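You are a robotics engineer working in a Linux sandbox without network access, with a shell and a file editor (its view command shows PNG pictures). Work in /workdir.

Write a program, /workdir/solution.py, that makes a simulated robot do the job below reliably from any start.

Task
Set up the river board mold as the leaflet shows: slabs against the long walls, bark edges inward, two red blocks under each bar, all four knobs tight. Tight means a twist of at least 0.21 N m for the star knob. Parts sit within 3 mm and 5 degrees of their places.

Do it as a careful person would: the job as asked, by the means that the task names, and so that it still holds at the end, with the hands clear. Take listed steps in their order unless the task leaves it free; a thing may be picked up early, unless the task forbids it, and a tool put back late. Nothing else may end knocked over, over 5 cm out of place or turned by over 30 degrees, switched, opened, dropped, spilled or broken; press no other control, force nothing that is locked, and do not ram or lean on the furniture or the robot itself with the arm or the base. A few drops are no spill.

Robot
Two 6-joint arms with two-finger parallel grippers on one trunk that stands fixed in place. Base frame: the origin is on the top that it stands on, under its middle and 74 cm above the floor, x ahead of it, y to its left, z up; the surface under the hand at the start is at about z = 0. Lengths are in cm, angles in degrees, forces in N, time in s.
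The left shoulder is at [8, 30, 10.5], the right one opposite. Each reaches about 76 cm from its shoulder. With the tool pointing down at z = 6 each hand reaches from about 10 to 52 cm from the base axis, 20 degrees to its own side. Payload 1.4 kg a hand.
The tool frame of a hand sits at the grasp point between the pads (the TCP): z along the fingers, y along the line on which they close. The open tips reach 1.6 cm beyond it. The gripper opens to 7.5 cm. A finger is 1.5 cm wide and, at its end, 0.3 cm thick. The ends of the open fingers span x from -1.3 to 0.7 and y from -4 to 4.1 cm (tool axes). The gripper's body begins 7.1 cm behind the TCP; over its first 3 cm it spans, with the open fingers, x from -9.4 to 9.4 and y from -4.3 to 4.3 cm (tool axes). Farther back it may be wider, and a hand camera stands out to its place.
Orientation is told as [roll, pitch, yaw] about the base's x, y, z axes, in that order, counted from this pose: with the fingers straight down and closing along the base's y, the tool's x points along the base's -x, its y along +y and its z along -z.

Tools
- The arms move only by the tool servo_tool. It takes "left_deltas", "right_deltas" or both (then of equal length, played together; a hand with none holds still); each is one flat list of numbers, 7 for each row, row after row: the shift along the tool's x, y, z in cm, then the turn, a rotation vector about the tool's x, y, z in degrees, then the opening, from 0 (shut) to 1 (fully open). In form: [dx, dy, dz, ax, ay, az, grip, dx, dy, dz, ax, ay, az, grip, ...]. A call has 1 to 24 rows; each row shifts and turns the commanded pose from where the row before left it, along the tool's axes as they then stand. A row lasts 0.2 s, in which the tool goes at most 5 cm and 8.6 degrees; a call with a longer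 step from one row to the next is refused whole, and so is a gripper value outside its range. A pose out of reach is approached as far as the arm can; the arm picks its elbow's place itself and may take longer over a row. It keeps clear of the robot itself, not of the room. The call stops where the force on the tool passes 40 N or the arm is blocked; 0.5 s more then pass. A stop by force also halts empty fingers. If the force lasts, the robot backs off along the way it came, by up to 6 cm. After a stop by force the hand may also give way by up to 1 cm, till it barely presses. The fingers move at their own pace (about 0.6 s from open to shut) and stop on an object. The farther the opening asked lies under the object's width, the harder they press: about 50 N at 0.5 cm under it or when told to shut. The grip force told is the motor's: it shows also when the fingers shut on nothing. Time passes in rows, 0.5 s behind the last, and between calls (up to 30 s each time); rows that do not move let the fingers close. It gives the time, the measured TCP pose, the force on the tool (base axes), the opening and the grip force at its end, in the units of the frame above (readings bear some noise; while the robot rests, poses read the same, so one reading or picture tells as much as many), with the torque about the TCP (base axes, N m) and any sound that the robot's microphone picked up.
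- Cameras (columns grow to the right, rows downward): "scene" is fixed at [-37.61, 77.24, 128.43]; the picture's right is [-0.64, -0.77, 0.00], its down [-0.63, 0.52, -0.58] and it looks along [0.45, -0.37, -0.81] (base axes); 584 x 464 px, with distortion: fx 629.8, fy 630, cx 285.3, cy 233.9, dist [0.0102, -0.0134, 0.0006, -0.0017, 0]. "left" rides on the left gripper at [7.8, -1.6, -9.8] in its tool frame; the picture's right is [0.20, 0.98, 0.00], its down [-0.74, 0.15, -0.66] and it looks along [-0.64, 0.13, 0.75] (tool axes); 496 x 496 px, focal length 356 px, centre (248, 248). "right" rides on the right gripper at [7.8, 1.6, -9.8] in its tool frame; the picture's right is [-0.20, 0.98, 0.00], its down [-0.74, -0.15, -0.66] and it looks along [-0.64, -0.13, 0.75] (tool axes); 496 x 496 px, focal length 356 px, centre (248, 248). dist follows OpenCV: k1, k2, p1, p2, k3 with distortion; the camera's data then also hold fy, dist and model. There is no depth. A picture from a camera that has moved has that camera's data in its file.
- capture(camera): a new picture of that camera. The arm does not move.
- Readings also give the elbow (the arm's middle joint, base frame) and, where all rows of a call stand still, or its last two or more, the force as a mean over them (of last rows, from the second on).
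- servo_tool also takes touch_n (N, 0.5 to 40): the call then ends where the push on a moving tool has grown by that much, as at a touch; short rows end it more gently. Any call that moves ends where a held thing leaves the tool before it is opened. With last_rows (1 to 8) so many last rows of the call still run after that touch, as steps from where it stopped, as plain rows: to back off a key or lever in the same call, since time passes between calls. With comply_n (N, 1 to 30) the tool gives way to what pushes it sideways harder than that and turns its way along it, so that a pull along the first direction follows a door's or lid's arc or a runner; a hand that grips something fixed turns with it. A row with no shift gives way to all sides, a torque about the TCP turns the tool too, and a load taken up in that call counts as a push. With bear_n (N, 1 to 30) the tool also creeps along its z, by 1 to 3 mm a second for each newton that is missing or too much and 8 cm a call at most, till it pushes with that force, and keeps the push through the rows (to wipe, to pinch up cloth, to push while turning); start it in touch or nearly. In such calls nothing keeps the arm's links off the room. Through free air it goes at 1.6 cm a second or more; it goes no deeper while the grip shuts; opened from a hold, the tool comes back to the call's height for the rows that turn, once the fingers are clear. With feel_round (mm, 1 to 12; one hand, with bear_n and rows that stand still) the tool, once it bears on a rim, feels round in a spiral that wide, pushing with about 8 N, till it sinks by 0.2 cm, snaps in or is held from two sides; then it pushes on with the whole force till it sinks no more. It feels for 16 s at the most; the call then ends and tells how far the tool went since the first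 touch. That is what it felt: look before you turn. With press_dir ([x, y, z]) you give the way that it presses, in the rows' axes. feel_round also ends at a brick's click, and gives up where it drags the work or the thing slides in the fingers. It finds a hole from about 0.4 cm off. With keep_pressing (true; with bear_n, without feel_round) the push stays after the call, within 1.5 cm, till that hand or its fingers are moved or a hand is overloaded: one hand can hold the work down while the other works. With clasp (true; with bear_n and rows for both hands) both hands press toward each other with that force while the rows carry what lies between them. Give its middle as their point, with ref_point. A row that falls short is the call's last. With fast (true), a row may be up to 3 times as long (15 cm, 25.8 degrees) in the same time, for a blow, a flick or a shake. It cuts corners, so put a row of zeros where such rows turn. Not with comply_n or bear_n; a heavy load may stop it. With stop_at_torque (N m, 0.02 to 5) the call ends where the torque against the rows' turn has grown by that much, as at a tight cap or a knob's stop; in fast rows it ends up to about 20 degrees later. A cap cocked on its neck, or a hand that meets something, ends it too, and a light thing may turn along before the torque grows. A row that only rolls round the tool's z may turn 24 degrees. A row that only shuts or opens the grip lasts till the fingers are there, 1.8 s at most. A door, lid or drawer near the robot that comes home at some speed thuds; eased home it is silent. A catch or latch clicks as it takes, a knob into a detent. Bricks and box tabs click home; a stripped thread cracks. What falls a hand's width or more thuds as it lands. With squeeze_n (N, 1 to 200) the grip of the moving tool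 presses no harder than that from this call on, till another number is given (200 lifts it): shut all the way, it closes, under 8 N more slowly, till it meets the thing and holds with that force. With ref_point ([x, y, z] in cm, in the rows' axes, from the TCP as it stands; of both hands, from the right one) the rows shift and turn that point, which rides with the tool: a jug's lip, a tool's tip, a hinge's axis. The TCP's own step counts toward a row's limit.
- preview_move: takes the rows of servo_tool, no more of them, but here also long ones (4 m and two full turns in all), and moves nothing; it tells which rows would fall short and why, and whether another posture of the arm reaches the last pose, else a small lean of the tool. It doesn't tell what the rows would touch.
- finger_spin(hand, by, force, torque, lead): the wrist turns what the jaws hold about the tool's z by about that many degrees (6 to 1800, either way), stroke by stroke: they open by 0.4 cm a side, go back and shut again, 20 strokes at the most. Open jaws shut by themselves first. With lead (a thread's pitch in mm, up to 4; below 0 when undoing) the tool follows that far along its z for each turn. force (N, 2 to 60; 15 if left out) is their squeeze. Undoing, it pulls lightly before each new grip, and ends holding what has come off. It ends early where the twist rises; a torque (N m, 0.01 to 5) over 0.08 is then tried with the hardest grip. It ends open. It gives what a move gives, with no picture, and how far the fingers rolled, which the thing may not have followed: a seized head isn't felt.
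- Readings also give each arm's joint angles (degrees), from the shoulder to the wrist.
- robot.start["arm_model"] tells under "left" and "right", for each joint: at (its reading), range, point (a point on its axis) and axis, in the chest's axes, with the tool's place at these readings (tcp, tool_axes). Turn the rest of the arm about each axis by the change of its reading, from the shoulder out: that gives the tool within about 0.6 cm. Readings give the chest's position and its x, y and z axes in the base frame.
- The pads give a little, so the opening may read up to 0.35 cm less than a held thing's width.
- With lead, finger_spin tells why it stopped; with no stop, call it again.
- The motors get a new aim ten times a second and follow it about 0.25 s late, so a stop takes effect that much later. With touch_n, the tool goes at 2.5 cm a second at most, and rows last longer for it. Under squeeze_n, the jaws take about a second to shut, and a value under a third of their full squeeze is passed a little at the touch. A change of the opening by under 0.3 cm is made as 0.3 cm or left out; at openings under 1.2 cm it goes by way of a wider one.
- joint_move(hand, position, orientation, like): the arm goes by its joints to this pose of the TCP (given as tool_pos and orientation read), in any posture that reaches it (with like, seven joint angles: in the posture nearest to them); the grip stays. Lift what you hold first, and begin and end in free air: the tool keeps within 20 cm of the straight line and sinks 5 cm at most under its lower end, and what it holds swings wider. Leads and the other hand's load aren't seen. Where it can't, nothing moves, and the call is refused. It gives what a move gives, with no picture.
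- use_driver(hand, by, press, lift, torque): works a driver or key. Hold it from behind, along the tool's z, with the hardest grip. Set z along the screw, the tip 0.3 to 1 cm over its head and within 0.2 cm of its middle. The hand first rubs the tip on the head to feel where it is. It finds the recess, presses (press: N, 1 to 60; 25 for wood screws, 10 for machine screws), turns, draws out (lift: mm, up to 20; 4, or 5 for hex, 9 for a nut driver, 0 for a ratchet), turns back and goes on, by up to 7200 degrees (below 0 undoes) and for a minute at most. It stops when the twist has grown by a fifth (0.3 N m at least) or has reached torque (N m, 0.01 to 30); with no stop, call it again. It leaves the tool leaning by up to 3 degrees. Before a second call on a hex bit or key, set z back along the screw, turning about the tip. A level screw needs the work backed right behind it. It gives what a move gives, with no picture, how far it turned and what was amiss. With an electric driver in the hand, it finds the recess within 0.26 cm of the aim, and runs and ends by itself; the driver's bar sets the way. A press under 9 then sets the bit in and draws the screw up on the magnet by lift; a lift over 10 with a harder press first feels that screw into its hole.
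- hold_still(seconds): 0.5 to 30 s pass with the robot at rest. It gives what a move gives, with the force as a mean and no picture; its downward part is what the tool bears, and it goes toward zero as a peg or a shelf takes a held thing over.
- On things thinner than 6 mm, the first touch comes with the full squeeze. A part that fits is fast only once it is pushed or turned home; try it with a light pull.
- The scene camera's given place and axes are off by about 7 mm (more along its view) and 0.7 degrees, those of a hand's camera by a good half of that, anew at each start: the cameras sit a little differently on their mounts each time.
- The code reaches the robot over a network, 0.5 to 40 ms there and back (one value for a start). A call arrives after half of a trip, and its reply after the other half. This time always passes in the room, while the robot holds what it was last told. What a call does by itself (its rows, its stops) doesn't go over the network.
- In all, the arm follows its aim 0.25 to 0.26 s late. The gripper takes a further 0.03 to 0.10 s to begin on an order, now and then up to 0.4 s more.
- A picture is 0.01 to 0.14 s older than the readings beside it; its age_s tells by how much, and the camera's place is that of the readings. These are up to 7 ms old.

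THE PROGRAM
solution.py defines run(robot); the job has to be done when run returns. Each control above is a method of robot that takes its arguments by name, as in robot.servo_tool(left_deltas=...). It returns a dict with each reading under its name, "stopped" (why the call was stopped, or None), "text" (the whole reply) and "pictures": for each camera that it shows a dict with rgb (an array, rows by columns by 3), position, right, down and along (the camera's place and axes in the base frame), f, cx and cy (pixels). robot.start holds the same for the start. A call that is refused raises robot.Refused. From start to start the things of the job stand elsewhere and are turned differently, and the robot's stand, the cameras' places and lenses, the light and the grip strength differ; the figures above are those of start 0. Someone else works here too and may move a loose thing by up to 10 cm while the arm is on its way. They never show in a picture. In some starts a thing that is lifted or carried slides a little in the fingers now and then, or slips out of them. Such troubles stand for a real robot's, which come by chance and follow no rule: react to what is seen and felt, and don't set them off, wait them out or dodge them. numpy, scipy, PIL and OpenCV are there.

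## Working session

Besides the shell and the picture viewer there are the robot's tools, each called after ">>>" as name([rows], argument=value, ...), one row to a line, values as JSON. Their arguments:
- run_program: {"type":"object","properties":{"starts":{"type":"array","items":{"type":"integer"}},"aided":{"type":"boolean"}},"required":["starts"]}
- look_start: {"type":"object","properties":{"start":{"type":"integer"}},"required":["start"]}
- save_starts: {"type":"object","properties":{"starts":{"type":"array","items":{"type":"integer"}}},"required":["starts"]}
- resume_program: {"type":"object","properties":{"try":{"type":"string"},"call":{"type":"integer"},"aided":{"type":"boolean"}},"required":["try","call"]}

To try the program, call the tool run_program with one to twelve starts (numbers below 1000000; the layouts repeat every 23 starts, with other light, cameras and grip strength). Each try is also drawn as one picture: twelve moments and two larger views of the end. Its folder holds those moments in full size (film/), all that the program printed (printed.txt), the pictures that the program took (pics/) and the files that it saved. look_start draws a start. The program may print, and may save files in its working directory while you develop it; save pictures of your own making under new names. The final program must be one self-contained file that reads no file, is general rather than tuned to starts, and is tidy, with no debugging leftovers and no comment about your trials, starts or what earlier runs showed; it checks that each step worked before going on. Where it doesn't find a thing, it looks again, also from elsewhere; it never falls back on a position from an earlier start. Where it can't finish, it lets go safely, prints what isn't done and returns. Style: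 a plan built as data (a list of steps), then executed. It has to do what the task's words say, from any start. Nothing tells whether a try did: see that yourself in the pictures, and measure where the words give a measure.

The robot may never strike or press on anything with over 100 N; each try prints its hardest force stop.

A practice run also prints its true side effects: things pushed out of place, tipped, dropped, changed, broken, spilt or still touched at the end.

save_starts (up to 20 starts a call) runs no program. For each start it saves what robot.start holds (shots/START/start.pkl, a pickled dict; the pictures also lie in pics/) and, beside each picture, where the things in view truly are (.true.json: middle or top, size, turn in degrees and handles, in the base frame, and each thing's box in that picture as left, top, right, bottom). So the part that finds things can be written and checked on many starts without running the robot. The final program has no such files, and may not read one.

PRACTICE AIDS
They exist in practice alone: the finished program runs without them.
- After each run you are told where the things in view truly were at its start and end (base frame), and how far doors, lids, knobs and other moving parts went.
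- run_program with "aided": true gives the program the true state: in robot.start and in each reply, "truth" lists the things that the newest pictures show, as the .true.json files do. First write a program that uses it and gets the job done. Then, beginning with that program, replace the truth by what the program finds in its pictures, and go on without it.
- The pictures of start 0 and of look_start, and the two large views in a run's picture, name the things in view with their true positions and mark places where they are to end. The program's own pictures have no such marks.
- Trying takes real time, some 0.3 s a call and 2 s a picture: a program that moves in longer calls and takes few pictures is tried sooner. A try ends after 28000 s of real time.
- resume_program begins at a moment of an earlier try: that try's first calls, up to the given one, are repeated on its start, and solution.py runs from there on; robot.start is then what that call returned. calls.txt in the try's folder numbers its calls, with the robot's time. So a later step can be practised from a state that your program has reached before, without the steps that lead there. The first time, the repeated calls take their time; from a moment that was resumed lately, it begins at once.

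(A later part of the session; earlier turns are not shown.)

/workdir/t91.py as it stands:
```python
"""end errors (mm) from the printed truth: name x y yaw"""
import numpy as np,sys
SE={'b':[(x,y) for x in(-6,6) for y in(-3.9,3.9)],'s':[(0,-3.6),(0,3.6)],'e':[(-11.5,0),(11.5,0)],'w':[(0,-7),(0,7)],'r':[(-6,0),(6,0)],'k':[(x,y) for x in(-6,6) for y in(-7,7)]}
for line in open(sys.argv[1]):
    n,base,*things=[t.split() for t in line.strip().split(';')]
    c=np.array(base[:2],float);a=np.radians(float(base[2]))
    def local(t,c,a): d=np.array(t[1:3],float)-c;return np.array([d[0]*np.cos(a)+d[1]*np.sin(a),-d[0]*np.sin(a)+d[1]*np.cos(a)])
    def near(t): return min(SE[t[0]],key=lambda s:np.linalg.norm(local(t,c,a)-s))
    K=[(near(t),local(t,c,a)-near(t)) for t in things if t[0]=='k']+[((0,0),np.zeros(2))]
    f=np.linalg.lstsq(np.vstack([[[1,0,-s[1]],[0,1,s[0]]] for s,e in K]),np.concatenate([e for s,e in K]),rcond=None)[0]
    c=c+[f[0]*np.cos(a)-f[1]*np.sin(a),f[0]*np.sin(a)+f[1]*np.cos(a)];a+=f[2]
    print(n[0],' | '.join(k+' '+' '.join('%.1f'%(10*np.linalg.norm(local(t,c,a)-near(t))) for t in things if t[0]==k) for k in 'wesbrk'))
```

```bash
cd /workdir && cat > end053.txt <<'E'
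211;32.5 30.9 -94;w 25.5 31.4;e 33.2 42.4;r 33.0 36.9;w 39.6 30.4;e 31.7 19.5;r 32.0 24.9;s 36.2 30.7;s 28.9 31.3;b 29.0 37.3;b 28.2 25.3;b 35.9 24.7;k 39.9 36.4;k 39.0 24.4;k 26.0 37.4;k 25.1 25.5
212;33.3 30.9 -88;w 40.4 31.1;e 33.6 19.4;r 33.0 36.9;w 26.2 30.7;e 32.8 42.5;r 33.6 25.0;s 36.9 31.0;s 29.6 30.9;b 29.6 24.7;b 29.2 36.7;b 37.4 25.1;k 26.5 24.7;k 40.5 25.2;k 40.1 37.2;k 26.1 36.7
213;28.8 30.9 179;w 28.9 37.9;e 40.3 30.8;r 34.9 30.7;w 28.8 23.8;e 17.3 30.9;r 22.8 30.8;s 28.9 27.2;s 28.9 34.5;b 34.8 34.7;b 22.8 34.7;b 22.7 27.0;b 34.7 27.0;k 34.7 23.8;k 22.9 37.9;k 22.7 23.9
214;31.4 33.5 -15;w 33.2 40.3;e 20.2 36.4;r 37.2 31.8;w 29.5 26.7;e 42.5 30.5;r 25.6 35.0;s 30.6 29.9;s 32.5 37.0;b 24.5 31.2;b 26.6 38.8;k 23.8 28.3;k 27.4 41.8;k 39.0 38.7;k 35.4 25.2
216;28.4 28.2 179;w 28.3 21.1;e 39.9 28.0;r 22.4 28.2;w 28.5 35.3;e 16.8 28.5;r 34.4 28.2;s 28.3 24.6;s 28.5 31.9;b 34.4 32.1;b 22.3 24.4;b 34.3 24.3;k 34.5 35.1;k 34.3 21.1;k 22.5 35.3;k 22.3 21.3
217;32.5 29.2 -162;w 30.3 36.0;e 43.4 32.8;r 38.3 31.1;w 34.6 22.5;e 21.5 25.5;r 26.8 27.3;s 33.7 25.8;s 31.4 32.7;b 25.7 31.1;b 37.0 34.8;b 27.9 23.7;k 36.1 37.7;k 40.4 24.4;k 24.7 34.1;k 28.9 20.7
218;32.5 29.3 -92;w 39.6 29.0;e 32.9 40.8;r 32.3 23.2;w 25.5 29.5;e 32.0 17.8;r 32.7 35.3;s 36.2 29.2;s 28.9 29.4;b 28.4 23.4;b 36.5 35.2;b 36.2 23.2;k 39.7 35.1;k 25.3 23.5;k 39.3 23.1
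219;32.0 23.3 -1;w 32.1 30.4;e 20.5 23.4;r 25.9 23.4;w 31.9 16.2;e 43.6 23.2;r 38.0 23.2;s 31.9 19.7;s 32.1 27.0;b 38.0 27.3;b 26.0 27.3;b 37.9 19.5;b 26.0 19.3;k 26.1 30.4;k 25.9 16.4;k 37.9 16.2
220;33.7 23.1 -14;w 32.0 16.2;e 44.9 20.2;r 28.0 24.6;w 35.5 29.9;e 22.5 25.7;r 39.6 21.5;s 34.8 26.6;s 32.7 19.6;b 40.5 25.4;b 28.9 28.4;k 26.2 17.7;k 29.6 31.3;k 37.8 14.8;k 41.3 28.4
221;36.0 35.0 -2;w 36.3 42.1;e 47.6 34.7;r 30.1 35.2;w 35.8 28.0;e 24.5 35.4;r 42.0 34.9;s 35.9 31.4;s 36.2 38.7;b 42.1 38.8;b 30.2 39.0;k 29.8 28.3;k 41.8 27.8;k 30.2 42.2;k 42.2 41.8
222;32.2 24.6 174;w 33.0 31.6;e 20.8 25.9;r 38.2 23.8;w 31.5 17.5;e 43.7 23.2;r 26.3 25.2;s 31.8 20.9;s 32.8 28.2;b 25.8 21.4;b 26.7 29.0;k 25.5 18.3;k 27.0 32.2;k 37.4 16.9
223;33.9 32.2 19;w 31.6 38.8;e 44.8 35.9;r 28.2 30.1;w 36.2 25.5;e 22.9 28.5;r 39.6 34.2;s 35.1 28.7;s 32.9 35.6;b 38.2 37.9;b 40.9 30.4;b 26.9 33.9;b 29.5 26.5;k 37.3 40.7;k 25.9 36.8;k 41.9 27.5
E
python3 t91.py end053.txt; cat runs/053_start219/printed.txt
```

```text
211 w 0.5 1.2 | e 1.7 0.8 | s 1.2 1.1 | b 1.2 0.8 0.7 | r 0.5 0.6 | k 0.4 0.3 0.4 0.5
212 w 1.3 1.0 | e 1.1 1.2 | s 0.6 1.3 | b 1.1 1.0 0.2 | r 1.0 1.1 | k 0.1 0.1 0.2 0.1
213 w 0.5 1.0 | e 0.7 0.9 | s 1.6 0.8 | b 0.4 1.3 0.6 1.2 | r 1.4 1.3 | k 0.2 0.4 0.3
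214 w 0.4 1.0 | e 1.1 0.4 | s 1.8 1.7 | b 1.3 0.2 | r 1.5 0.5 | k 0.2 0.1 0.2 0.1
216 w 1.0 1.0 | e 0.2 1.6 | s 0.4 1.1 | b 1.1 0.4 1.0 | r 0.9 0.9 | k 0.1 0.1 0.1 0.1
217 w 1.5 0.7 | e 1.2 2.4 | s 0.9 0.6 | b 0.8 0.7 0.9 | r 0.9 1.0 | k 0.2 0.5 0.4 0.4
218 w 1.4 0.2 | e 0.5 1.5 | s 1.1 0.1 | b 0.3 0.8 0.2 | r 1.1 0.2 | k 0.3 0.3 0.1
219 w 1.0 1.0 | e 0.8 1.2 | s 0.5 1.1 | b 2.0 0.6 1.9 2.0 | r 1.0 0.1 | k 0.1 0.1 0.1
220 w 0.7 0.9 | e 0.6 1.8 | s 2.1 1.4 | b 0.2 1.0 | r 1.2 1.1 | k 0.4 0.2 0.3 0.6
221 w 1.1 0.4 | e 1.2 0.1 | s 0.3 1.2 | b 0.8 1.3 | r 1.0 0.7 | k 0.9 0.4 0.3 0.3
222 w 0.7 1.3 | e 0.5 1.1 | s 1.0 2.0 | b 0.4 1.2 | r 1.1 0.7 | k 0.3 0.2 0.5
223 w 0.3 0.4 | e 0.4 1.8 | s 0.6 1.8 | b 1.3 0.6 0.7 0.2 | r 1.0 0.8 | k 0.4 0.4 0.3
Trouble with the block: the block is off its place
Trouble with the block: the right arm was stopped: stopped in row 9 (right hand): the held thing left the tool; the commanded pose is now the measured one
Trouble with the block: the block is off its place
Trouble with the bar: the bar is off its place
The mold is set up.
```

View /workdir/runs/053_start219/film.png

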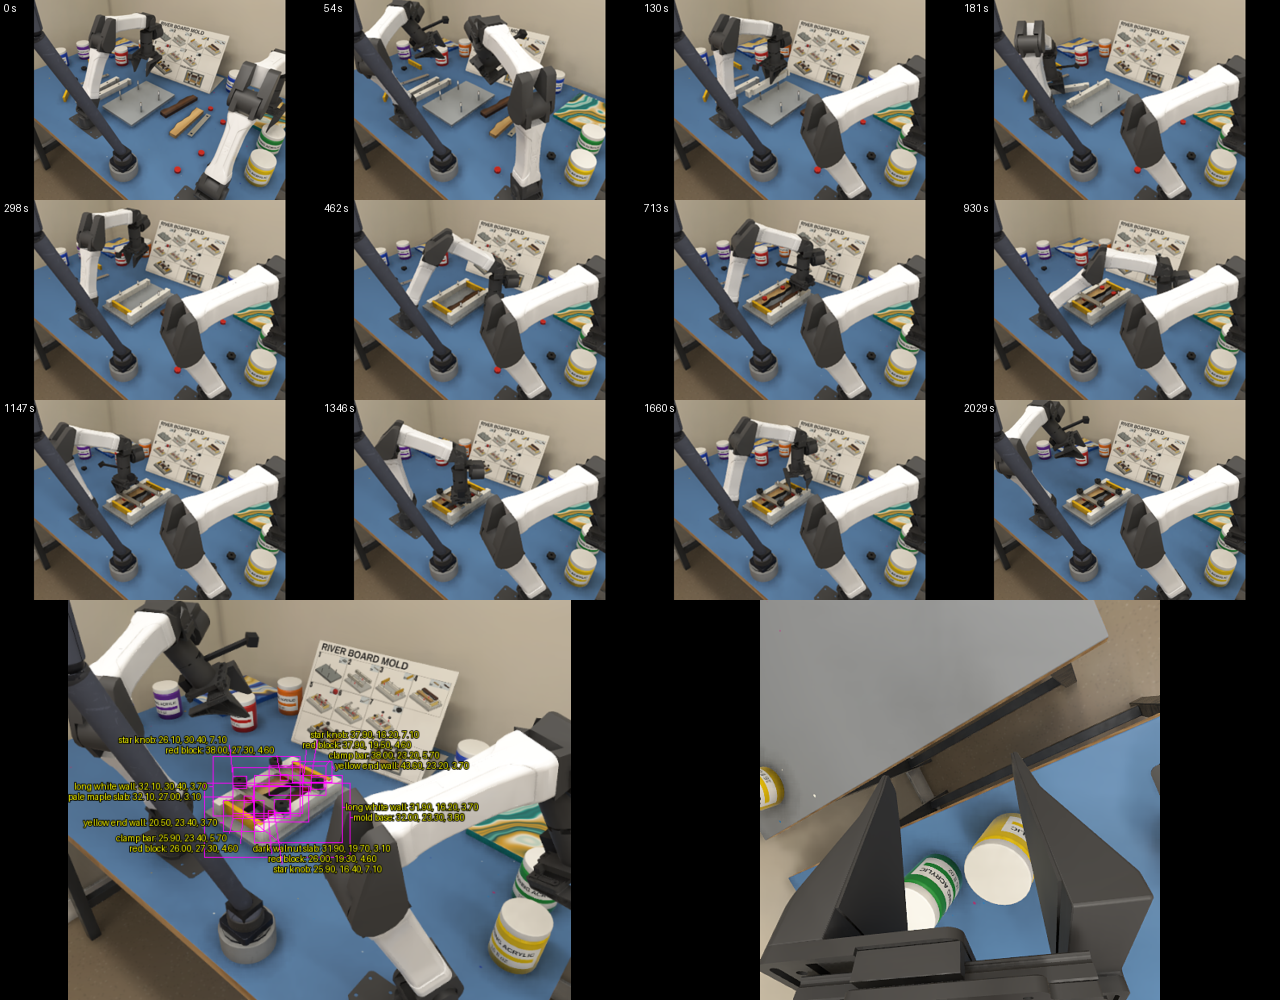

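```bash
cd /workdir && sed -n 1,420p solution.py
```

```text
"""Sets up the river board mold: long walls, end walls, slabs, blocks, bars and knobs.

Lengths are in cm, angles in radians unless a name says otherwise, poses are 4 x 4 matrices.
"""
import functools
import itertools
from collections import namedtuple

import cv2
import numpy as np
from scipy.spatial.transform import Rotation

rad = np.radians


# ---------------------------------------------------------------- poses

def turn(vector):
    """The rotation matrix of a rotation vector."""
    return cv2.Rodrigues(np.asarray(vector, float))[0]


def turn_vector(matrix):
    return Rotation.from_matrix(matrix).as_rotvec()


def pose(x=0.0, y=0.0, z=0.0, roll=0.0, pitch=0.0, yaw=0.0):
    cr, sr, cp, sp, cy, sy = np.cos(roll), np.sin(roll), np.cos(pitch), np.sin(pitch), np.cos(yaw), np.sin(yaw)
    return np.array([[cy * cp, cy * sp * sr - sy * cr, cy * sp * cr + sy * sr, x],
                     [sy * cp, sy * sp * sr + cy * cr, sy * sp * cr - cy * sr, y],
                     [-sp, cp * sr, cp * cr, z],
                     [0, 0, 0, 1.0]])


def numbers(T):
    """The arguments of pose() that give T."""
    return np.array([*T[:3, 3], np.arctan2(T[2, 1], T[2, 2]), -np.arcsin(np.clip(T[2, 0], -1, 1)), heading(T)])


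def heading(T):
    return np.arctan2(T[1, 0], T[0, 0])


def frame(matrix, origin):
    T = np.eye(4)
    T[:3, :3], T[:3, 3] = matrix, origin
    return T


def inverse(T):
    return frame(T[:3, :3].T, -T[:3, :3].T @ T[:3, 3])


def carry(T, points):
    return np.asarray(points) @ T[:3, :3].T + T[:3, 3]


def raised(T, height):
    return pose(z=height) @ T


def hinge(point, axis, angle):
    matrix = turn(axis * angle)
    return frame(matrix, point - matrix @ point)


def blend(A, B, share):
    matrix = A[:3, :3] @ turn(share * turn_vector(A[:3, :3].T @ B[:3, :3]))
    return frame(matrix, A[:3, 3] + share * (B[:3, 3] - A[:3, 3]))


def apart(A, B):
    """The distance and the angle between two poses."""
    return np.linalg.norm(A[:3, 3] - B[:3, 3]), np.linalg.norm(turn_vector(A[:3, :3].T @ B[:3, :3]))


def wrap(angle, period=2 * np.pi):
    return (angle + period / 2) % period - period / 2


def cross(a, b):
    return a[..., [1, 2, 0]] * b[..., [2, 0, 1]] - a[..., [2, 0, 1]] * b[..., [1, 2, 0]]


def from_segment(points, start, end):
    """The distances of points from a stretch of a line."""
    rays, line = points - start, end - start
    return np.linalg.norm(rays - np.clip(rays @ line / (line @ line), 0, 1)[:, None] * line, axis=1)


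UP = np.array([0.0, 0.0, 1.0])
DOWN = np.diag([-1.0, 1.0, -1.0, 1.0])


class Chain:
    """The kinematics of one arm, from the robot's own model."""

    JOINTS = [0, 1, 3, 4, 5, 6]

    def __init__(self, start, hand):
        model, chest = start["arm_model"][hand], np.array(start["chest position"])
        self.home = rad(np.array(model["at"])[self.JOINTS])
        self.limits = rad(np.array(model["range"])[self.JOINTS])
        self.points = np.array(model["point"])[self.JOINTS] + chest
        axes = np.array(model["axis"])[self.JOINTS]
        self.axes = axes / np.linalg.norm(axes, axis=1, keepdims=True)
        self.tool = frame(Rotation.from_matrix(np.array(model["tool_axes"]).T).as_matrix(), model["tcp"] + chest)
        self.foot = self.points[0, :2]

    def forward(self, q):
        """The tool's pose, and a point and the axis of each joint."""
        T, points, axes = np.eye(4), np.empty((6, 3)), np.empty((6, 3))
        for i in range(6):
            points[i], axes[i] = carry(T, self.points[i]), T[:3, :3] @ self.axes[i]
            T = T @ hinge(self.points[i], self.axes[i], q[i] - self.home[i])
        return T @ self.tool, points, axes

    def bearing(self, point):
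        return np.arctan2(point[1] - self.foot[1], point[0] - self.foot[0])

    def solve(self, T, near=None):
        """The joint angles for a tool pose, and the room that they leave (below 0: out of reach)."""
        bearing = self.bearing(T[:2, 3])
        spin = wrap(heading(T @ DOWN) - bearing)
        q = np.r_[bearing * self.axes[0, 2], self.home[1:5], spin * self.axes[5, 2]] if near is None else near.copy()
        for _ in range(25):
            now, points, axes = self.forward(q)
            miss = np.r_[T[:3, 3] - now[:3, 3], 20 * cv2.Rodrigues(T[:3, :3] @ now[:3, :3].T)[0].ravel()]
            if np.linalg.norm(miss) < 0.005:
                q[5] = wrap(q[5])
                return q, np.minimum(q - self.limits[:, 0], self.limits[:, 1] - q).min()
            J = np.hstack([cross(axes, now[:3, 3] - points), 20 * axes]).T
            step = np.linalg.solve(J.T @ J + 0.3 * np.eye(6), J.T @ miss)
            q += step * min(1, 0.5 / np.abs(step).max())
        return q, -1.0


# ---------------------------------------------------------------- the kit

PLATE_TOP, SLAB_TOP, WALL_TOP, SHOULDER, BAR_TOP, STUD_TOP = 2.2, 4.0, 5.2, 5.75, 6.2, 7.6
STUD_X, STUD_Y = 6.0, 7.0
WALL_FACE = 5.7
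SLOT_X = 11.5
SLAB_BACK = 2.1
BLOCK_Y = 3.9

Prism = namedtuple("Prism", "outline bottom top")


def shares(count):
    """The middles of about that many equal pieces of the unit interval."""
    count = max(1, round(count))
    return (np.arange(count) + 0.5) / count


def box(length, width):
    return np.array([[-1, -1], [1, -1], [1, 1], [-1, 1]]) * [length / 2, width / 2]


def ring(radius, x=0.0, y=0.0, count=20):
    angles = np.arange(count) * 2 * np.pi / count
    return np.c_[x + radius * np.cos(angles), y + radius * np.sin(angles)]


class Shape:
    """Prisms with holes in the first one's top, tipped as they rest, and points along their edges.

    An edge point shows when its front normal faces the camera and its back normal does not.
    The levels are the heights between which the shape fills its outline.
    """

    def __init__(self, prisms, holes=(), period=np.pi, rest=pose()):
        self.period, self.round = period, period < np.pi
        self.hulls = [carry(rest, [(*xy, z) for xy in p.outline for z in (p.bottom, p.top)]) for p in prisms]
        self.blocks = np.array([[hull.min(axis=0), hull.max(axis=0)] for hull in self.hulls])
        self.low, self.high, self.height = self.blocks[0, 0, :2], self.blocks[0, 1, :2], self.blocks[0, 1, 2]
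        self.levels = (rest[2, 3],) * 2 if rest[2, 3] else (self.height, 0.1)
        rows = []
        for index, prism in enumerate(prisms):
            rows += self._rim(prism.outline, prism.top, index, UP)
            rows += self._rim(prism.outline, prism.bottom, index, -UP)
            rows += self._corners(prism, index)
        for hole in holes:
            rows += self._rim(hole[::-1], prisms[0].top, 0, UP)
        rows = [(carry(rest, point), *np.array(vectors) @ rest[:3, :3].T, index) for point, *vectors, index in rows]
        rows = [row for row in rows if row[2][2] > -0.99 and row[3][2] < 0.99]
        self.points, self.tangents, self.fronts, self.backs, self.owner = map(np.array, zip(*rows))

    @staticmethod
    def _sides(outline):
        sides = np.roll(outline, -1, axis=0) - outline
        lengths = np.linalg.norm(sides, axis=1)
        along = np.c_[sides / lengths[:, None], np.zeros(len(sides))]
        return sides, lengths, along, np.c_[along[:, 1], -along[:, 0], along[:, 2]]

    def _rim(self, outline, z, index, face):
        return [([*(start + share * side), z], along, front, back, index)
                for start, side, length, along, normal in zip(outline, *self._sides(outline))
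                for share in shares(length / 0.45) for front, back in ((face, -face), (normal, face))]

    def _corners(self, prism, index):
        _, _, along, normals = self._sides(prism.outline)
        heights = prism.bottom + shares((prism.top - prism.bottom) / 0.4) * (prism.top - prism.bottom)
        return [([*corner, z], UP, normals[a], normals[b], index)
                for i, corner in enumerate(prism.outline) if cross(along[i - 1], along[i])[2] > 0
                for a, b in ((i - 1, i), (i, i - 1)) for z in heights]


def wall_outline():
    notch = [(-12.17, -1.3), (-12.17, -0.6), (-10.83, -0.6), (-10.83, -1.3)]
    return np.array([(-13.5, -1.3), *notch, *[(-x, y) for x, y in notch[::-1]], (13.5, -1.3), (13.5, 1.3), (-13.5, 1.3)])


def slab_outline(*waves):
    """The sawn edge lies on y = SLAB_BACK, the bark edge on the side of -y."""
    xs = np.linspace(-10.7, 10.7, 45)
    widths = 3.72 + sum(size * np.sin(rate * xs + phase) for size, rate, phase in waves)
    return np.r_[np.c_[xs, SLAB_BACK - widths], [[10.7, SLAB_BACK], [-10.7, SLAB_BACK]]]


def star_outline():
    angles = np.arange(36) * np.pi / 18
    radii = 1.525 + 0.14 * np.cos(6 * angles) + 0.025 * np.cos(12 * angles)
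    return np.c_[radii * np.cos(angles), radii * np.sin(angles)]


KNOB_BODY = [Prism(star_outline(), -0.62, 0.62), Prism(ring(0.75), -1.27, -0.62)]

# Rounded edges make the small parts look a little smaller than they are.
SHAPES = {
    "base": Shape([Prism(box(30, 20), 0, PLATE_TOP)]
                  + [Prism(ring(0.4, x, y, 12), PLATE_TOP, STUD_TOP - 0.08)
                     for x in (-STUD_X, STUD_X) for y in (-STUD_Y, STUD_Y)]),
    "long wall": Shape([Prism(wall_outline(), 0, 3.0)], [ring(0.48, x, 0, 14) for x in (-STUD_X, STUD_X)], 2 * np.pi),
    "end wall": Shape([Prism(box(12.54, 1.18), 0.03, 2.97)]),
    "walnut slab": Shape([Prism(slab_outline((0.38, 0.48, -2.78), (0.15, 1.17, -2.38)), 0, 1.8)], period=2 * np.pi),
    "maple slab": Shape([Prism(slab_outline((0.41, 0.45, -0.27), (0.15, 1.17, 2.66)), 0, 1.8)], period=2 * np.pi),
    "block": Shape([Prism(ring(1.16, count=48), 0.04, 1.16)], period=0),
    "bar": Shape([Prism(box(16.97, 2.17), 0.015, 0.985)], [ring(0.48, x, 0, 14) for x in (-STUD_Y, STUD_Y)]),
    "knob": Shape([Prism(star_outline(), 0.65, 1.9)], [ring(0.41, count=12)], np.pi / 3),
    "fallen long wall": Shape([Prism(box(27, 3.0), 0, 2.6)]),
    "fallen end wall": Shape([Prism(box(12.54, 2.94), 0.03, 1.17)]),
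    "end wall laid out": Shape([Prism(box(12.54, 2.94), 0.03, 1.17)]),
    "end wall on end": Shape([Prism(box(2.94, 1.18), 0.03, 12.57)]),
    "fallen block": Shape([Prism(ring(1.16, count=48), -0.56, 0.56)], rest=pose(z=1.2, pitch=np.pi / 2)),
    "fallen knob": Shape(KNOB_BODY, [], 2 * np.pi, pose(z=1.48, pitch=np.pi / 2) @ pose(yaw=np.pi / 6)),
    "leaning knob": Shape(KNOB_BODY, [ring(0.41, count=12)], 2 * np.pi, pose(z=1.44, pitch=rad(43)) @ pose(yaw=np.pi / 6)),
}

# How a part is held: its width there, the fingertips' height over its bottom, the middle of the grasp, and how far
# the hand is shifted from there towards its camera, so that the part's end shows in the picture.
# Its ledges are the heights over its seat at which it may catch: on a stud's tip or shoulder, or on the walls.
# The pitches are the angles in degrees by which the hand may lean along it.
Handling = namedtuple("Handling", "width tip middle shift ledges pitches",
                      defaults=((0, 0), 0, (0.0,), (0, -12, -22, -30, -36, 15, 28, 38)))
HANDLING = {
    "long wall": Handling(2.6, 0.8, ledges=(STUD_TOP - PLATE_TOP, SHOULDER - PLATE_TOP)),
    "end wall": Handling(1.2, 0.8, shift=1.0, ledges=(WALL_TOP - PLATE_TOP,)),
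    "walnut slab": Handling(3.33, 0.4, (1.3, 0.43), ledges=(WALL_TOP - PLATE_TOP,)),
    "maple slab": Handling(3.67, 0.4, (0.35, 0.27), ledges=(WALL_TOP - PLATE_TOP,)),
    "block": Handling(2.4, 0.42),
    "bar": Handling(2.2, 0.27, shift=1.2, ledges=(STUD_TOP - WALL_TOP, SHOULDER - WALL_TOP)),
    "knob": Handling(3.0, 0.5, ledges=(STUD_TOP - BAR_TOP,)),
    "fallen long wall": Handling(3.0, 1.5),
    "fallen end wall": Handling(3.0, 0.3),
    "end wall laid out": Handling(3.0, 0.3, shift=-4.8, pitches=(28, 20)),
    "end wall on end": Handling(1.2, 10.3, pitches=(-62, -70)),
    "fallen block": Handling(2.4, 0.6),
    "fallen knob": Handling(3.0, 0.8),
    "leaning knob": Handling(3.1, 0.7),
}

# How a part that lies on its side has to be tipped, how far the fingers then open, and the form that it comes to.
# The knob needs some swing, or it stays leaning on its hub. An end wall is too flat to be tipped over its edge:
# it is laid out in easy reach and stood on its end, where it can be taken by its faces.
Tipping = namedtuple("Tipping", "pose opening form")
TIPPING = {
    "fallen long wall": Tipping(pose(roll=rad(62)), 3.4, "long wall"),
    "fallen end wall": Tipping(pose(), 5.8, "end wall laid out"),
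    "end wall laid out": Tipping(pose(pitch=np.pi / 2, yaw=np.pi / 2) @ pose(z=-0.6), 5.8, "end wall on end"),
    "end wall on end": Tipping(pose(pitch=np.pi / 2) @ pose(z=-6.3), 4.2, "end wall"),
    "fallen block": Tipping(pose(pitch=rad(36)), 5.0, "block"),
    "fallen knob": Tipping(pose(z=0.45, pitch=rad(-32)), 5.8, "knob"),
    "leaning knob": Tipping(pose(pitch=rad(-38)), 5.8, "knob"),
}

# Cross sections of a finger in the tool frame: z, back x, front x, and inner and outer y beyond the opening.
FINGER = np.array([[1.55, -0.6, 0.6, 0.0, 0.25], [-1.3, -2.9, 0.8, 0.0, 0.65],
                   [-4.3, -6.2, 1.1, 0.1, 1.7], [-6.5, -9.4, 1.2, 0.2, 2.3]])
FINGER_TIP = FINGER[0, 0]
FULLY_OPEN = 7.5

# The outlines that the open left fingers show to their camera, in the tool frame. The right hand mirrors them.
FINGER_OUTLINES = ([(0.95, -5.49, -4.43), (0.5, -4.56, -1.28), (0.5, -4.45, -0.93), (0.55, -4.02, 1.38),
                    (0.55, -3.95, 1.56), (0.55, -3.72, 1.48), (-0.44, -3.72, 1.55), (-0.82, -3.71, 1.25),
                    (-4.05, -3.90, -2.0)],
                   [(1.18, 5.36, -5.27), (1.1, 5.07, -4.2), (0.98, 4.2, -1.75), (0.95, 4.11, -1.33),
                    (0.66, 3.98, 1.27), (0.66, 3.86, 1.44), (0.6, 3.67, 1.4), (-0.64, 3.8, 1.6),
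                    (-2.09, 3.82, 0.02), (-5.24, 4.1, -3.26)])


class FingerShape:
    """The points of the finger outlines, in the form that a Shape gives them."""

    def __init__(self, hand):
        lines = [carry(DOWN, line) * [1, 1 if hand == "left" else -1, 1] for line in FINGER_OUTLINES]
        rows = [(a + share * (b - a), (b - a) / np.linalg.norm(b - a)) for line in lines
                for a, b in zip(line, line[1:]) for share in shares(np.linalg.norm(b - a) / 0.25)]
        self.points, self.tangents = map(np.array, zip(*rows))
        self.fronts, self.backs = np.tile(UP, (len(rows), 1)), np.tile(-UP, (len(rows), 1))
        self.owner = np.zeros(len(rows))


SHAPES.update({hand + " fingers": FingerShape(hand) for hand in ("left", "right")})


def gripper_hulls(opening):
    """The corners of the convex pieces of the fingers and of their rail, in the tool frame."""
    hulls = [np.array(list(itertools.product((-9.4, 1.2), (-5.0, 5.0), (-9.0, -6.9))))]
    for side in (-1, 1):
        rings = [[(x, side * (opening / 2 + y), z) for x in (back, front) for y in (inner, outer)]
                 for z, back, front, inner, outer in FINGER]
        hulls += [np.array(a + b) for a, b in zip(rings, rings[1:])]
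    return hulls


@functools.lru_cache(maxsize=64)
def gripper_balls(hand, opening):
    """Balls that cover the fingers, their rail, the camera and the wrist: middles in the tool frame, and radii."""
    balls = [(x, y, -7.6, 0.9) for x in np.linspace(-8.8, 0.6, 8) for y in np.linspace(-4.5, 4.5, 7)]
    balls += [(-4.4, 0, z, 3.6) for z in (-11, -14, -17, -20, -23)]
    balls += [(x, -1.6 if hand == "left" else 1.6, z, radius) for x, z, radius in ((8.3, -10.3, 2.3), (4.5, -11.5, 1.6))]
    for z in np.linspace(FINGER_TIP, FINGER[-1, 0], 12):
        back, front, inner, outer = (np.interp(-z, -FINGER[:, 0], column) for column in FINGER.T[1:])
        balls += [(x, side * (opening / 2 + y), z, 0) for x in np.linspace(back, front, int((front - back) / 0.8) + 2)
                  for y in (inner, outer) for side in (-1, 1)]
    return np.array(balls)[:, :3], np.array(balls)[:, 3]


# ---------------------------------------------------------------- pictures and the estimate of the world

class Reading:
    """What the motors of one arm tell."""

    def __init__(self, reply, hand, chain):
        self.hand = hand
        self.tool = pose(*reply[hand + "_tool_pos"], *rad(reply[hand + "_orientation"])) @ DOWN
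        self.q = rad(np.array(reply[hand + "_joint angles"])[Chain.JOINTS])
        self.opening = reply[hand + "_grip_width"]
        self.squeeze = reply[hand + "_grasp_force"]
        self.force = np.array(reply[hand + "_ft_force"])
        _, self.points, self.axes = chain.forward(self.q)


def colour_masks(rgb):
    """Where a picture has the colour of the table and of each kind of part.

    The fingers serve as a grey card. Where bright light clips the red, it is guessed from the lack of blue.
    """
    logs = np.log(cv2.GaussianBlur(rgb.astype(np.float32), (0, 0), 0.9) + 4)
    tints = logs - logs[..., 1:2]
    red, _, blue = np.moveaxis(tints - np.median(tints[400:460, 20:-20], axis=(0, 1)), 2, 0)
    red = np.where(rgb[..., 0] > 250, np.maximum(red, -0.4 * blue), red)
    table = (blue - red > 0.25) & (blue - red < 1.0) & (blue > 0.1) & (blue < 0.5)
    light = np.exp(logs[..., 1] - np.median(logs[table, 1] if table.sum() > 3000 else logs[..., 1]))
    grey = ~table & (np.abs(red) < 0.2) & (np.abs(blue) < 0.25)
    dark = ~table & (light < 0.85) & (np.abs(red) < 0.3) & (np.abs(blue) < 0.35)
    wood = (red > 0.02) & (red < 0.55) & (blue > -0.65) & (red - blue > 0.2)
    masks = {"table": table, "base": grey & (light > 0.7), "long wall": grey & (light > 1.0),
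             "bar": grey & (light > 0.7), "end wall": (blue < -0.7) & (red < 0.5),
             "walnut slab": wood & (light < 1.15) | dark, "maple slab": wood & (light > 0.95),
             "block": (red > 0.45) & (blue > -0.55), "knob": dark & grey, "white": grey & (light > 1.2)}
    return {name: mask.astype(np.uint8) for name, mask in masks.items()}


class View:
    """One picture of a hand's camera, with the reading of its arm."""

    def __init__(self, picture, reading):
        self.reading, self.rgb = reading, picture["rgb"]
        self.f, self.centre = picture["f"], np.array([picture["cx"], picture["cy"]]) - 0.5
        axes = np.array([picture["right"], picture["down"], picture["along"]]).T
        self.told = frame(Rotation.from_matrix(axes).as_matrix(), picture["position"])
        self.tone = cv2.GaussianBlur(np.sqrt(self.rgb.astype(np.float32) + 10), (0, 0), 0.6)
        self.clear = np.ones(self.rgb.shape[:2], np.uint8)
        self.colours = colour_masks(self.rgb)

    def project(self, camera, points):
        local = carry(inverse(camera), points)
        return local[..., :2] / np.maximum(local[..., 2:], 0.5) * self.f + self.centre

    def paint(self, image, camera, points, value):
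        pixels = np.clip(self.project(camera, points), -3000, 3000)
        cv2.fillConvexPoly(image, cv2.convexHull(np.round(pixels).astype(np.int32)), value)

    def sample(self, image, pixels, outside=0):
        pixels = pixels.astype(np.float32)
        return cv2.remap(image, pixels[..., 0], pixels[..., 1], cv2.INTER_LINEAR, borderValue=outside)

    def edges(self, sight, reach):
        """Along each point's normal, the strength and the exact offset of the picture's edges, pixel by pixel."""
        offsets = np.arange(-reach - 2, reach + 3)
        line = sight.pixels[:, None] + sight.normals[:, None] * offsets[None, :, None]
        beside = sight.normals[:, None, ::-1] * [-1, 1]
        tone = sum(self.sample(self.tone, line + k * beside) for k in (-1.2, 0, 1.2)) / 3
        slope = np.linalg.norm(tone[:, 2:] - tone[:, :-2], axis=2)
        before, here, after = slope[:, :-2], slope[:, 1:-1], slope[:, 2:]
        peak = (here >= before) & (here > after) & (self.sample(self.clear, line[:, 2:-2]) > 0)
        hollow = sight.outer[:, None] * self.sample(self.colours["table"], line[:, 2:-2] + 3 * sight.normals[:, None])
        shift = 0.5 * (before - after) / np.minimum(before - 2 * here + after, -1e-6)
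        return peak * (1 - 0.8 * hollow) * here ** 2 / (here ** 2 + 0.55 ** 2), offsets[2:-2] + np.clip(shift, -0.5, 0.5)


class Part:
    """A thing of the kit. Its pose counts from its parent: None (the table), the base, or a hand's name.

    Its form is its kind while it stands upright.
    """

    def __init__(self, kind, slot, parent=None):
```

```bash
cd /workdir && sed -n 1380,1832p solution.py
```

```text
        """Takes an arm to a posture, with the other one out of its way."""
        self.park(but=arm)
        arm.swing(self.planner.path(arm, q))

    def travel_over(self, arm, T, height):
        _, q, room = arm.reckon(T)
        if room < 0:
            raise Trouble(f"the {arm.hand} arm does not reach")
        self.travel(arm, arm.lifted(q, height))

    def grasp_of(self, arm):
        """The tool's pose in the frame of the part that it holds."""
        return inverse(DOWN @ pose(*self.world.x[arm.held.slot]))

    def pick(self, part, take):
        """Takes a part. Tells whether it did: not if it was moved meanwhile, or slid in the fingers."""
        world, arm = self.world, take.arm
        planned, form, height = world.place(part), part.form, min(part.shape.height, 3.0) + 1.3
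        arm.opening = take.opening
        self.travel_over(arm, planned @ take.approach, height)
        here, on_table = arm.reading, part.parent is None
        self.sight_loose(arm, part)
        now = min(alike(part, world.place(part)), key=lambda T: apart(T, planned)[1])
        distance, angle = apart(now, planned)
        T = now @ take.approach
        if arm.reading is not here or part.form != form or distance > 1.5 or angle > rad(15) or arm.reckon(T)[2] < rad(0.5):
            return False
        arm.settle(arm.truly(arm.lifted(arm.reckon(T)[1], height)), within=0.3)
        if arm.settle(T, within=0.18) < part.handling.tip + 0.2:
            arm.grip(0)
        else:
            self.planner.missed.append((arm.hand, T))
        if not arm.holds(part):
            if arm.opening == 0:
                part.form = min([form] + part.forms, key=lambda form: abs(HANDLING[form].width - arm.reading.opening))
            arm.grip(take.opening)
            arm.lift(height)
            return False
        arm.held, arm.grasp = part, take.grasp
        world.put(part, arm.hand, DOWN @ inverse(take.grasp), IN_HAND)
        arm.lift(2.5)
        self.sight_held(arm, arm.picture(), fresh=True)
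        slid = inverse(take.grasp) @ self.grasp_of(arm)
        if on_table and (abs(slid[2, 3]) > 0.7 or slid[2, 2] < np.cos(rad(12))):
            self.set_down(arm, now, take.opening)
        return arm.held is part

    def let_go(self, arm, opening, parent, T, spread):
        """Opens the fingers on a part that rests at T."""
        part, arm.held = arm.held, None
        self.world.put(part, parent, T, spread)
        arm.aim = blend(arm.aim, arm.reading.tool, 0.5)
        arm.grip(0, LIGHT_SQUEEZE)
        arm.grip(opening, LIGHT_SQUEEZE)

    def set_down(self, arm, goal, opening):
        """Puts the held part on the table."""
        part, T = arm.held, goal @ self.grasp_of(arm)
        if apart(T, arm.tool())[0] > 3:
            self.travel_over(arm, T, 2.0)
            arm.settle(raised(T, 0.8), within=0.4)
        for depth in (0.5, 0.8, 1.1):
            arm.glide(raised(T, -depth), pace=0.3)
            x, y, z, *_, yaw = numbers(self.world.place(part, arm.reading))
            if z < 0.15 or arm.reading.force[2] > 5:
                break
        self.let_go(arm, opening, None, pose(x, y, yaw=yaw), lying(0.2, rad(1.5)))
        arm.lift(part.shape.height + 1.5)

    def stand_up(self, part):
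        """Tips a fallen part into its next form on a free place, and draws the fingers away from it."""
        take, spot, tip = self.planner.tumble(part)
        if self.pick(part, take):
            arm, T = take.arm, spot @ tip @ self.grasp_of(take.arm)
            self.travel_over(arm, T, 2.0)
            arm.settle(raised(T, 0.8), within=0.3)
            arm.settle(raised(T, -0.15), within=0.3, touching=True)
            _, opening, part.form = TIPPING[part.form]
            self.let_go(arm, opening, None, spot, lying(0.3, rad(2)))
            part.known = not part.upright
            arm.go([drawn_back(arm.aim)], pace=0.25)
            arm.lift(5.0)

    def unload(self, arm):
        """Puts what a hand holds on a free place of the table. If the hand is empty, its part counts as lost."""
        part, world = arm.held, self.world
        arm.grip(0)
        if arm.reading.opening < 0.5:
            world.put(part, None, pose(*arm.tool()[:2, 3]), FLAT)
            arm.held, part.known = None, False
            return
        arm.lift(3.0)
        opening = min(arm.reading.opening + 2.5, FULLY_OPEN)
        for spot in self.planner.stopovers(part, world.place(part, arm.reading)):
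            for goal in alike(part, spot):
                if self.planner.ease(arm, goal @ arm.grasp, opening, part) > 1:
                    world.put(part, arm.hand, DOWN @ inverse(arm.grasp), IN_HAND)
                    return self.set_down(arm, goal, opening)
        raise Trouble(f"no place for the {part.kind} was found")

    def recover(self):
        """Empties both hands and draws them up."""
        for arm in self.arms.values():
            for _ in range(3):
                try:
                    if arm.held:
                        self.unload(arm)
                    if arm.tool()[2, 3] < 16:
                        arm.grip(min(arm.reading.opening + 1.2, FULLY_OPEN) if arm.opening == 0 else arm.opening)
                        arm.lift(6.0)
                    break
                except Trouble as trouble:
                    print("While clearing a hand:", trouble)

    def fetch(self, part, seats):
        """Gets a part into the left hand, held so that it can go on one of these seats. Returns its number."""
        self.planner.missed.clear()
        for _ in range(9):
            if not part.known:
                self.seek(part)
            if not part.upright:
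                self.stand_up(part)
                continue
            take, seat, stopover = self.planner.route(part, seats)
            if self.pick(part, take):
                if seat is not None:
                    return seat
                self.set_down(take.arm, stopover, take.opening)
                self.park(but=self.left)
        raise Trouble(f"the {part.kind} could not be taken")

    # ---- seating

    def tool_for(self, goal):
        """Where the tool has to be for the held part to be at this pose in the mold."""
        return self.world.place(self.world.base) @ goal @ self.grasp_of(self.left)

    def offset(self, part, goal):
        """How far a part is off a pose in the mold: the shift of its middle, and the worst miss of its two ends."""
        world = self.world
        T = inverse(world.place(world.base) @ goal) @ world.place(part, self.left.reading)
        ends = np.array([[-1, 0, 0], [1, 0, 0]]) * min(part.shape.high[0], STUD_Y) * (not part.shape.round)
        return T[:3, 3], np.abs(carry(T, ends) - ends).max(axis=0)

    def look_down(self):
        view = self.left.picture()
        self.sight_held(self.left, view)
        self.sight_mold(view)

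    def align(self, goal, within, touching=False):
        """Brings the held part to a pose over the mold, by its pictures."""
        arm = self.left
        for _ in range(3):
            arm.settle(self.tool_for(goal), touching=touching)
            self.look_down()
            shift, miss = self.offset(arm.held, goal)
            if miss[:2].max() < within:
                return

    def sink(self, goal, height):
        """Lowers the held part to a height over its seat with trembling joints. Returns the height that it gets to."""
        arm = self.left
        start, end = arm.aim, arm.reckon(self.tool_for(raised(goal, height)))[0]
        count = max(5, int(apart(start, end)[0] / 0.4))
        aims = [blend(start, end, (i + 1) / count) for i in range(count)] + [end] * 3
        rows = np.arange(len(aims))
        arm.go(arm.shaken(aims, 0.6 * (-1) ** rows * np.minimum(1, rows[::-1] / 4)))
        shift, miss = self.offset(arm.held, goal)
        return shift[2]

    def sweep(self, goal, height, angle, aside=0.0):
        """Drags the held part crosswise over what it has caught on, with a light push, so that it can drop past."""
        arm = self.left
        strokes = np.array([(0, 0), (0, 1), (0, -1), (0, 0), (1, 0), (-1, 0), (0, 0)]) * SWEEP + [aside, 0]
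        spots = [goal @ pose(*pose(yaw=angle)[:2, :2] @ stroke, height - 0.65) for stroke in strokes]
        arm.go([arm.reckon(self.tool_for(spot))[0] for spot in spots], pace=0.28)

    def insert(self, goal):
        """Leads the held part past its ledges and onto its seat. It never leans on one by more than a few newtons."""
        arm, ledges = self.left, self.left.held.handling.ledges
        height, sweeps = ledges[0] + HOVER, list(SWEEPS)
        self.align(raised(goal, height), within=0.08)
        arm.settle(self.tool_for(raised(goal, ledges[0] - 0.3)), within=0.2, touching=True)
        while sweeps:
            ledge = next((ledge for ledge in ledges if ledge < height + 0.7), 0)
            before, height = height, self.sink(goal, max(min(height, ledge) - 0.9, -0.55))
            if height < 0.3 or height < 0.45 and ledge == 0:
                return
            if height > before - 0.3:
                height = max(height, min((ledge for ledge in ledges if ledge > height - 0.7), default=0))
                self.align(raised(goal, height + HOVER), within=0.12)
                self.sweep(goal, height, *sweeps.pop(0))
        raise Trouble(f"the {arm.held.kind} does not go in")

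    def bring(self, part, seat):
        """Carries the held part to well over its seat, and returns the pose that it is to take there.

        A long wall hides its studs, so they are first sighted from beside.
        """
        arm, entry = self.left, part.handling.ledges[0]
        ease, goal = self.planner.seat_ease(part, self.grasp_of(arm), seat)
        if not ease:
            raise Trouble(f"the {part.kind} cannot be seated as it is held")
        for aside in (-3.5, 0) if part.kind == "long wall" else (0,):
            T = self.tool_for(goal @ pose(0, aside, entry + HOVER))
            if not aside or arm.reckon(T)[2] > rad(2):
                self.travel_over(arm, T, 1.5)
                self.look_down()
        return goal

    def release(self, goal):
        """Lets go of a seated part, as widely as there is room, and draws the fingers up."""
        arm, part = self.left, self.left.held
        openings = np.minimum(arm.reading.opening + np.array([3.4, 2.4, 1.5, 0.7]), FULLY_OPEN)
        roomy = (o for o in openings if self.planner.hand_clearance(arm, raised(arm.tool(), 0.5), o, part) > 0.4)
        self.let_go(arm, next(roomy, openings[-1]), self.world.base, goal, SEATED)
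        arm.lift(max(3.0, part.handling.ledges[0] + 0.5))

    def fit(self, part, seat):
        """Lowers a long wall or a bar over its studs."""
        goal = self.bring(part, seat)
        self.insert(goal)
        self.release(goal)

    def slot(self, part, seat):
        """Lowers an end wall into its slots, and centres it within their play."""
        goal = self.bring(part, seat)
        self.insert(goal)
        self.align(raised(goal, 0.1), within=0.1, touching=True)
        self.release(goal)

    def lay(self, goal):
        """Brings the held part exactly over its seat, all but touching it, and lets it go."""
        part, above = self.left.held, raised(goal, 0.1)
        self.align(above, within=0.08, touching=True)
        if self.offset(part, above)[1].max() > 0.4:
            raise Trouble(f"the {part.kind} does not get down to its place")
        self.release(goal)

    def lay_block(self, part, seat):
        goal = self.bring(part, seat)
        self.align(raised(goal, HOVER), within=0.2)
        self.lay(goal)

    def lay_slab(self, part, seat):
        """Leads a slab between the end walls, first one end and then the other, and lays it down."""
        goal = self.bring(part, seat)
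        way = [goal @ pose(x, 0, height, pitch=-SLAB_TILT) for x, height in SLAB_WAY]
        self.align(way[0], within=0.15)
        for T in way[1:]:
            self.left.settle(self.tool_for(T), within=0.2, touching=True)
        self.look_down()
        if self.offset(part, way[-1])[1][2] > 0.4:
            raise Trouble(f"the {part.kind} has caught on an end wall")
        self.lay(goal)

    # ---- checking

    def inspect(self, part, seat):
        """Looks at a part in the mold. Returns how far it is off its seat, like offset."""
        arm, world, expected = self.left, self.world, pose(*self.world.x[part.slot])
        goal = min(alike(part, seat), key=lambda T: apart(T, expected)[1])
        ray = (arm.tool() - world.place(part))[:3, 3]
        if np.linalg.norm(ray[:2]) > 4.5 or ray[2] > 12:
            tools = [world.place(part) @ grasp for grasp in grasps(part, 0)]
            self.travel_over(arm, self.planner.handiest(tools, part.handling.width, part), 4.0)
        arm.opening = FULLY_OPEN
        arm.lift(2.0)
        view = arm.picture()
        part.known = False
        self.sight_mold(view)
        unguided = part.kind == "block" or "slab" in part.kind
        spreads = [lying(0.35, rad(1.5)), lying(0.9, rad(4))] if unguided else [SEATED, 4 * SEATED]
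        world.put(part, world.base, expected, 0)
        if not world.follow(view, [part], spreads, 0.6):
            part.known, part.seat = False, None
            raise Trouble(f"the {part.kind} does not show at its place")
        shift, miss = self.offset(part, goal)
        return shift, miss

    def check(self, part, seat):
        """Makes sure that a part sits right. If it does not, it is to be taken and seated again."""
        shift, miss = self.inspect(part, seat)
        aside, above = LEEWAY[part.kind]
        if np.linalg.norm(shift[:2]) > aside + 0.025 * part.reseated or miss[2] > above:
            part.seat, part.reseated = None, part.reseated + 1
            raise Trouble(f"the {part.kind} is off its place")

    def push(self, part, start, end):
        """Pushes with shut fingers along the y axis of two poses, which lie where they first and last touch."""
        arm, start = self.left, frame(end[:3, :3], start[:3, 3])
        before = start @ pose(0, -1.0, FINGER_TIP)
        tool = self.planner.handiest([before @ pose(yaw=spin) @ DOWN for spin in (0, np.pi)], 0.0, part)
        hand = inverse(start @ pose(y=-1.0)) @ tool
        arm.opening = 0
        self.travel_over(arm, tool, 3.5)
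        for height in (1.8, 0.0):
            arm.settle(raised(tool, height), within=0.2)
        for T in (start, end):
            arm.settle(T @ pose(y=-0.15) @ hand, within=0.15, touching=True)
        arm.glide(end @ pose(y=-1.2) @ hand, pace=0.6)
        arm.lift(3.5)
        for other in self.world.parts:
            self.world.loosen(other.slot, 2 * STILL * (other.parent is self.world.base))

    def push_home(self, part, seat):
        """Pushes a slab against the long wall by its bark edge, and to the middle by way of the nearer end wall."""
        world, home = self.world, seat @ pose(y=SLAB_GAP)
        bark = pose(part.handling.middle[0], SLAB_BACK - part.handling.width, 0.6)
        for tries in range(6):
            shift, _ = self.inspect(part, home)
            mold, side = world.place(world.base) @ home, np.sign(shift[0])
            if shift[1] < -0.12 - 0.02 * tries:
                self.push(part, world.place(part) @ bark, mold @ bark)
            elif abs(shift[0]) > 0.16 + 0.02 * tries:
                face = mold @ pose(side * (SLOT_X + 0.6), SLAB_BACK - WALL_FACE, 1.6, yaw=side * np.pi / 2)
                self.push(part, face, face @ pose(y=0.15))
            else:
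                return
            world.put(part, world.base, home, SEATED)
        raise Trouble(f"the {part.kind} does not lie against the wall")

    # ---- screwing

    def twist(self, stud, tool, angle, step):
        """Turns the tool clockwise about a stud. Returns the angle turned, and whether the twist stopped it."""
        arm, before = self.left, heading(self.left.reading.tool)
        aims = [arm.reckon(stud @ pose(yaw=-yaw) @ tool)[0] for yaw in np.arange(step, angle + 1e-6, step)]
        stop = arm.play(aims, stop_at_torque=KNOB_TORQUE)
        turned = wrap(before - heading(arm.reading.tool) - np.pi / 2) + np.pi / 2
        return turned, bool(stop) and "torque" in stop

    def start_thread(self, part, seat):
        """Sets the held knob on its stud and turns it till it withstands a light pull."""
        arm, world, entry = self.left, self.world, part.handling.ledges[0]
        tool, angle, opening = self.planner.stroke(part, seat)
        for way in rad([0, 45, 180, 225, 90, 135]):
            goal = seat @ pose(yaw=heading(tool) - heading(self.grasp_of(arm)))
            self.travel_over(arm, self.tool_for(raised(goal, entry + HOVER)), 0.5)
            self.look_down()
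            self.align(raised(goal, entry + HOVER), within=0.07)
            arm.glide(self.tool_for(raised(goal, 0.5)), pace=0.2)
            if self.offset(part, goal)[0][2] > entry - 0.4:
                self.sweep(goal, entry - 0.2, way)
            arm.glide(self.tool_for(raised(goal, 0.2)), pace=0.2)
            if np.linalg.norm(self.offset(part, goal)[0][:2]) < 0.5:
                stud = world.place(world.base) @ goal
                part.turned, _ = self.twist(stud, raised(self.grasp_of(arm), 0.2), angle, TWIST_STEP)
                low = arm.tool()
                arm.play([arm.reckon(raised(low, 1.8))[0]], pace=0.3)
                if arm.tool()[2, 3] - low[2, 3] < 0.6:
                    arm.play([arm.reckon(low)[0]])
                    return self.let_go(arm, opening, world.base, seat, SEATED)
            arm.lift(1.5)
        raise Trouble("the knob does not take to its thread")

    def regrip(self, stud, tool, opening):
        """Opens the fingers round a knob, turns back and takes the knob again."""
        arm = self.left
        arm.grip(opening)
        if apart(arm.tool(), stud @ tool)[0] > 1.5:
            self.travel_over(arm, stud @ tool, 3.0)
            self.sight_mold(arm.picture())
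        back = wrap(heading(stud @ tool) - heading(arm.tool()) - np.pi / 2) + np.pi / 2
        yaws = np.linspace(back, 0, int(abs(back) / TWIST_STEP) + 1, endpoint=False)[1:]
        arm.go([arm.reckon(stud @ pose(z=0.6, yaw=-yaw) @ tool)[0] for yaw in yaws])
        arm.settle(stud @ tool, within=0.4)
        arm.grip(0)
        if abs(arm.reading.opening - HANDLING["knob"].width) > 0.6:
            raise Trouble("the fingers have missed the knob")

    def tighten(self, part, seat):
        """Runs a knob down, stroke by stroke, till the twist has stopped the hand twice in a row."""
        arm, world = self.left, self.world
        tool, angle, opening = self.planner.stroke(part, seat)
        while part.turned < 2 * THREAD:
            stud = world.place(world.base) @ seat
            self.regrip(stud, tool, opening)
            turned, stopped = self.twist(stud, tool, angle, TWIST_STEP)
            part.turned += turned
            if stopped and self.twist(stud, pose(yaw=-turned) @ tool, rad(16), rad(2))[1]:
                break
        else:
            raise Trouble("the knob does not get tight")
        goal = seat @ pose(yaw=heading(inverse(stud) @ arm.tool() @ DOWN))
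        world.put(part, world.base, goal, SEATED)
        arm.grip(opening)
        arm.lift(3.0)
        if part.turned < 0.8 * THREAD and self.inspect(part, goal)[0][2] > 0.3:
            raise Trouble("the knob is stuck above its bar")


# ---------------------------------------------------------------- the plan

# A step seats parts of these kinds: one skill gets a held part onto a seat, the other finishes and checks it.
Step = namedtuple("Step", "name kinds seats place finish")
ACROSS = np.pi / 2
TRIES = 5

SLABS = ["walnut slab", "maple slab"]
LONG_WALL_SEATS = [pose(yaw=side) @ pose(0, STUD_Y, PLATE_TOP) for side in (0, np.pi)]
END_WALL_SEATS = [pose(x, 0, PLATE_TOP, yaw=ACROSS) for x in (-SLOT_X, SLOT_X)]
SLAB_SEATS = [pose(yaw=side) @ pose(0, WALL_FACE - SLAB_BACK - SLAB_GAP, PLATE_TOP) for side in (0, np.pi)]
BLOCK_SEATS = [pose(x, y, SLAB_TOP) for x in (-STUD_X, STUD_X) for y in (-BLOCK_Y, BLOCK_Y)]
BAR_SEATS = [pose(x, 0, WALL_TOP, yaw=ACROSS) for x in (-STUD_X, STUD_X)]
KNOB_SEATS = [pose(x, y, BAR_TOP) for x in (-STUD_X, STUD_X) for y in (-STUD_Y, STUD_Y)]

PLAN = [
    Step("long walls over the studs", ["long wall"], LONG_WALL_SEATS, Workshop.fit, Workshop.check),
    Step("end walls in the slots", ["end wall"], END_WALL_SEATS, Workshop.slot, Workshop.check),
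    Step("slabs against the long walls", SLABS, SLAB_SEATS, Workshop.lay_slab, Workshop.push_home),
    Step("blocks on the slabs", ["block"], BLOCK_SEATS, Workshop.lay_block, Workshop.check),
    Step("slabs checked once more", SLABS, SLAB_SEATS, Workshop.lay_slab, Workshop.push_home),
    Step("blocks checked once more", ["block"], BLOCK_SEATS, Workshop.lay_block, Workshop.check),
    Step("bars over the studs", ["bar"], BAR_SEATS, Workshop.fit, Workshop.check),
    Step("knobs tight", ["knob"], KNOB_SEATS, Workshop.start_thread, Workshop.tighten),
]


def carry_out(shop, step):
    """Seats the parts of one step, the nearest first, and tries again after a trouble. Tells whether all sit."""
    parts = [part for part in shop.world.parts if part.kind in step.kinds]
    failures = dict.fromkeys(parts, 0)
    while failures:
        part = min(failures, key=lambda part: (failures[part], shop.remoteness(part)))
        if failures[part] == TRIES:
            return False
        try:
            if part.seat is None:
                free = [i for i in range(len(step.seats)) if all(other.seat != i for other in parts)]
                index = free[shop.fetch(part, [step.seats[i] for i in free])]
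                step.place(shop, part, step.seats[index])
                part.seat = index
            step.finish(shop, part, step.seats[part.seat])
            del failures[part]
        except (Trouble, shop.robot.Refused) as trouble:
            print(f"Trouble with the {part.kind}: {trouble}")
            failures[part] += 1
            shop.recover()
    return True


def run(robot):
    shop, steps = Workshop(robot), list(PLAN)
    try:
        shop.survey()
        while steps and carry_out(shop, steps[0]):
            steps.pop(0)
        shop.park()
    except (Trouble, robot.Refused) as trouble:
        print("Trouble:", trouble)
        shop.recover()
    print("Not done: " + "; ".join(step.name for step in steps) if steps else "The mold is set up.")
```

```bash
cd /workdir && grep -n finger_spin runs/053_start211/calls.txt | head -30; tail -5 runs/053_start211/calls.txt; ls runs/053_start211/film
```

```text
1136 1780.1 s servo_tool
1137 1781.4 s servo_tool
1138 1782.5 s servo_tool
1139 1783.5 s servo_tool
1140 1788.8 s servo_tool
00_0s.png
01_48s.png
02_119s.png
03_173s.png
04_273s.png
05_417s.png
06_642s.png
07_839s.png
08_1037s.png
09_1221s.png
10_1509s.png
11_1789s.png
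```

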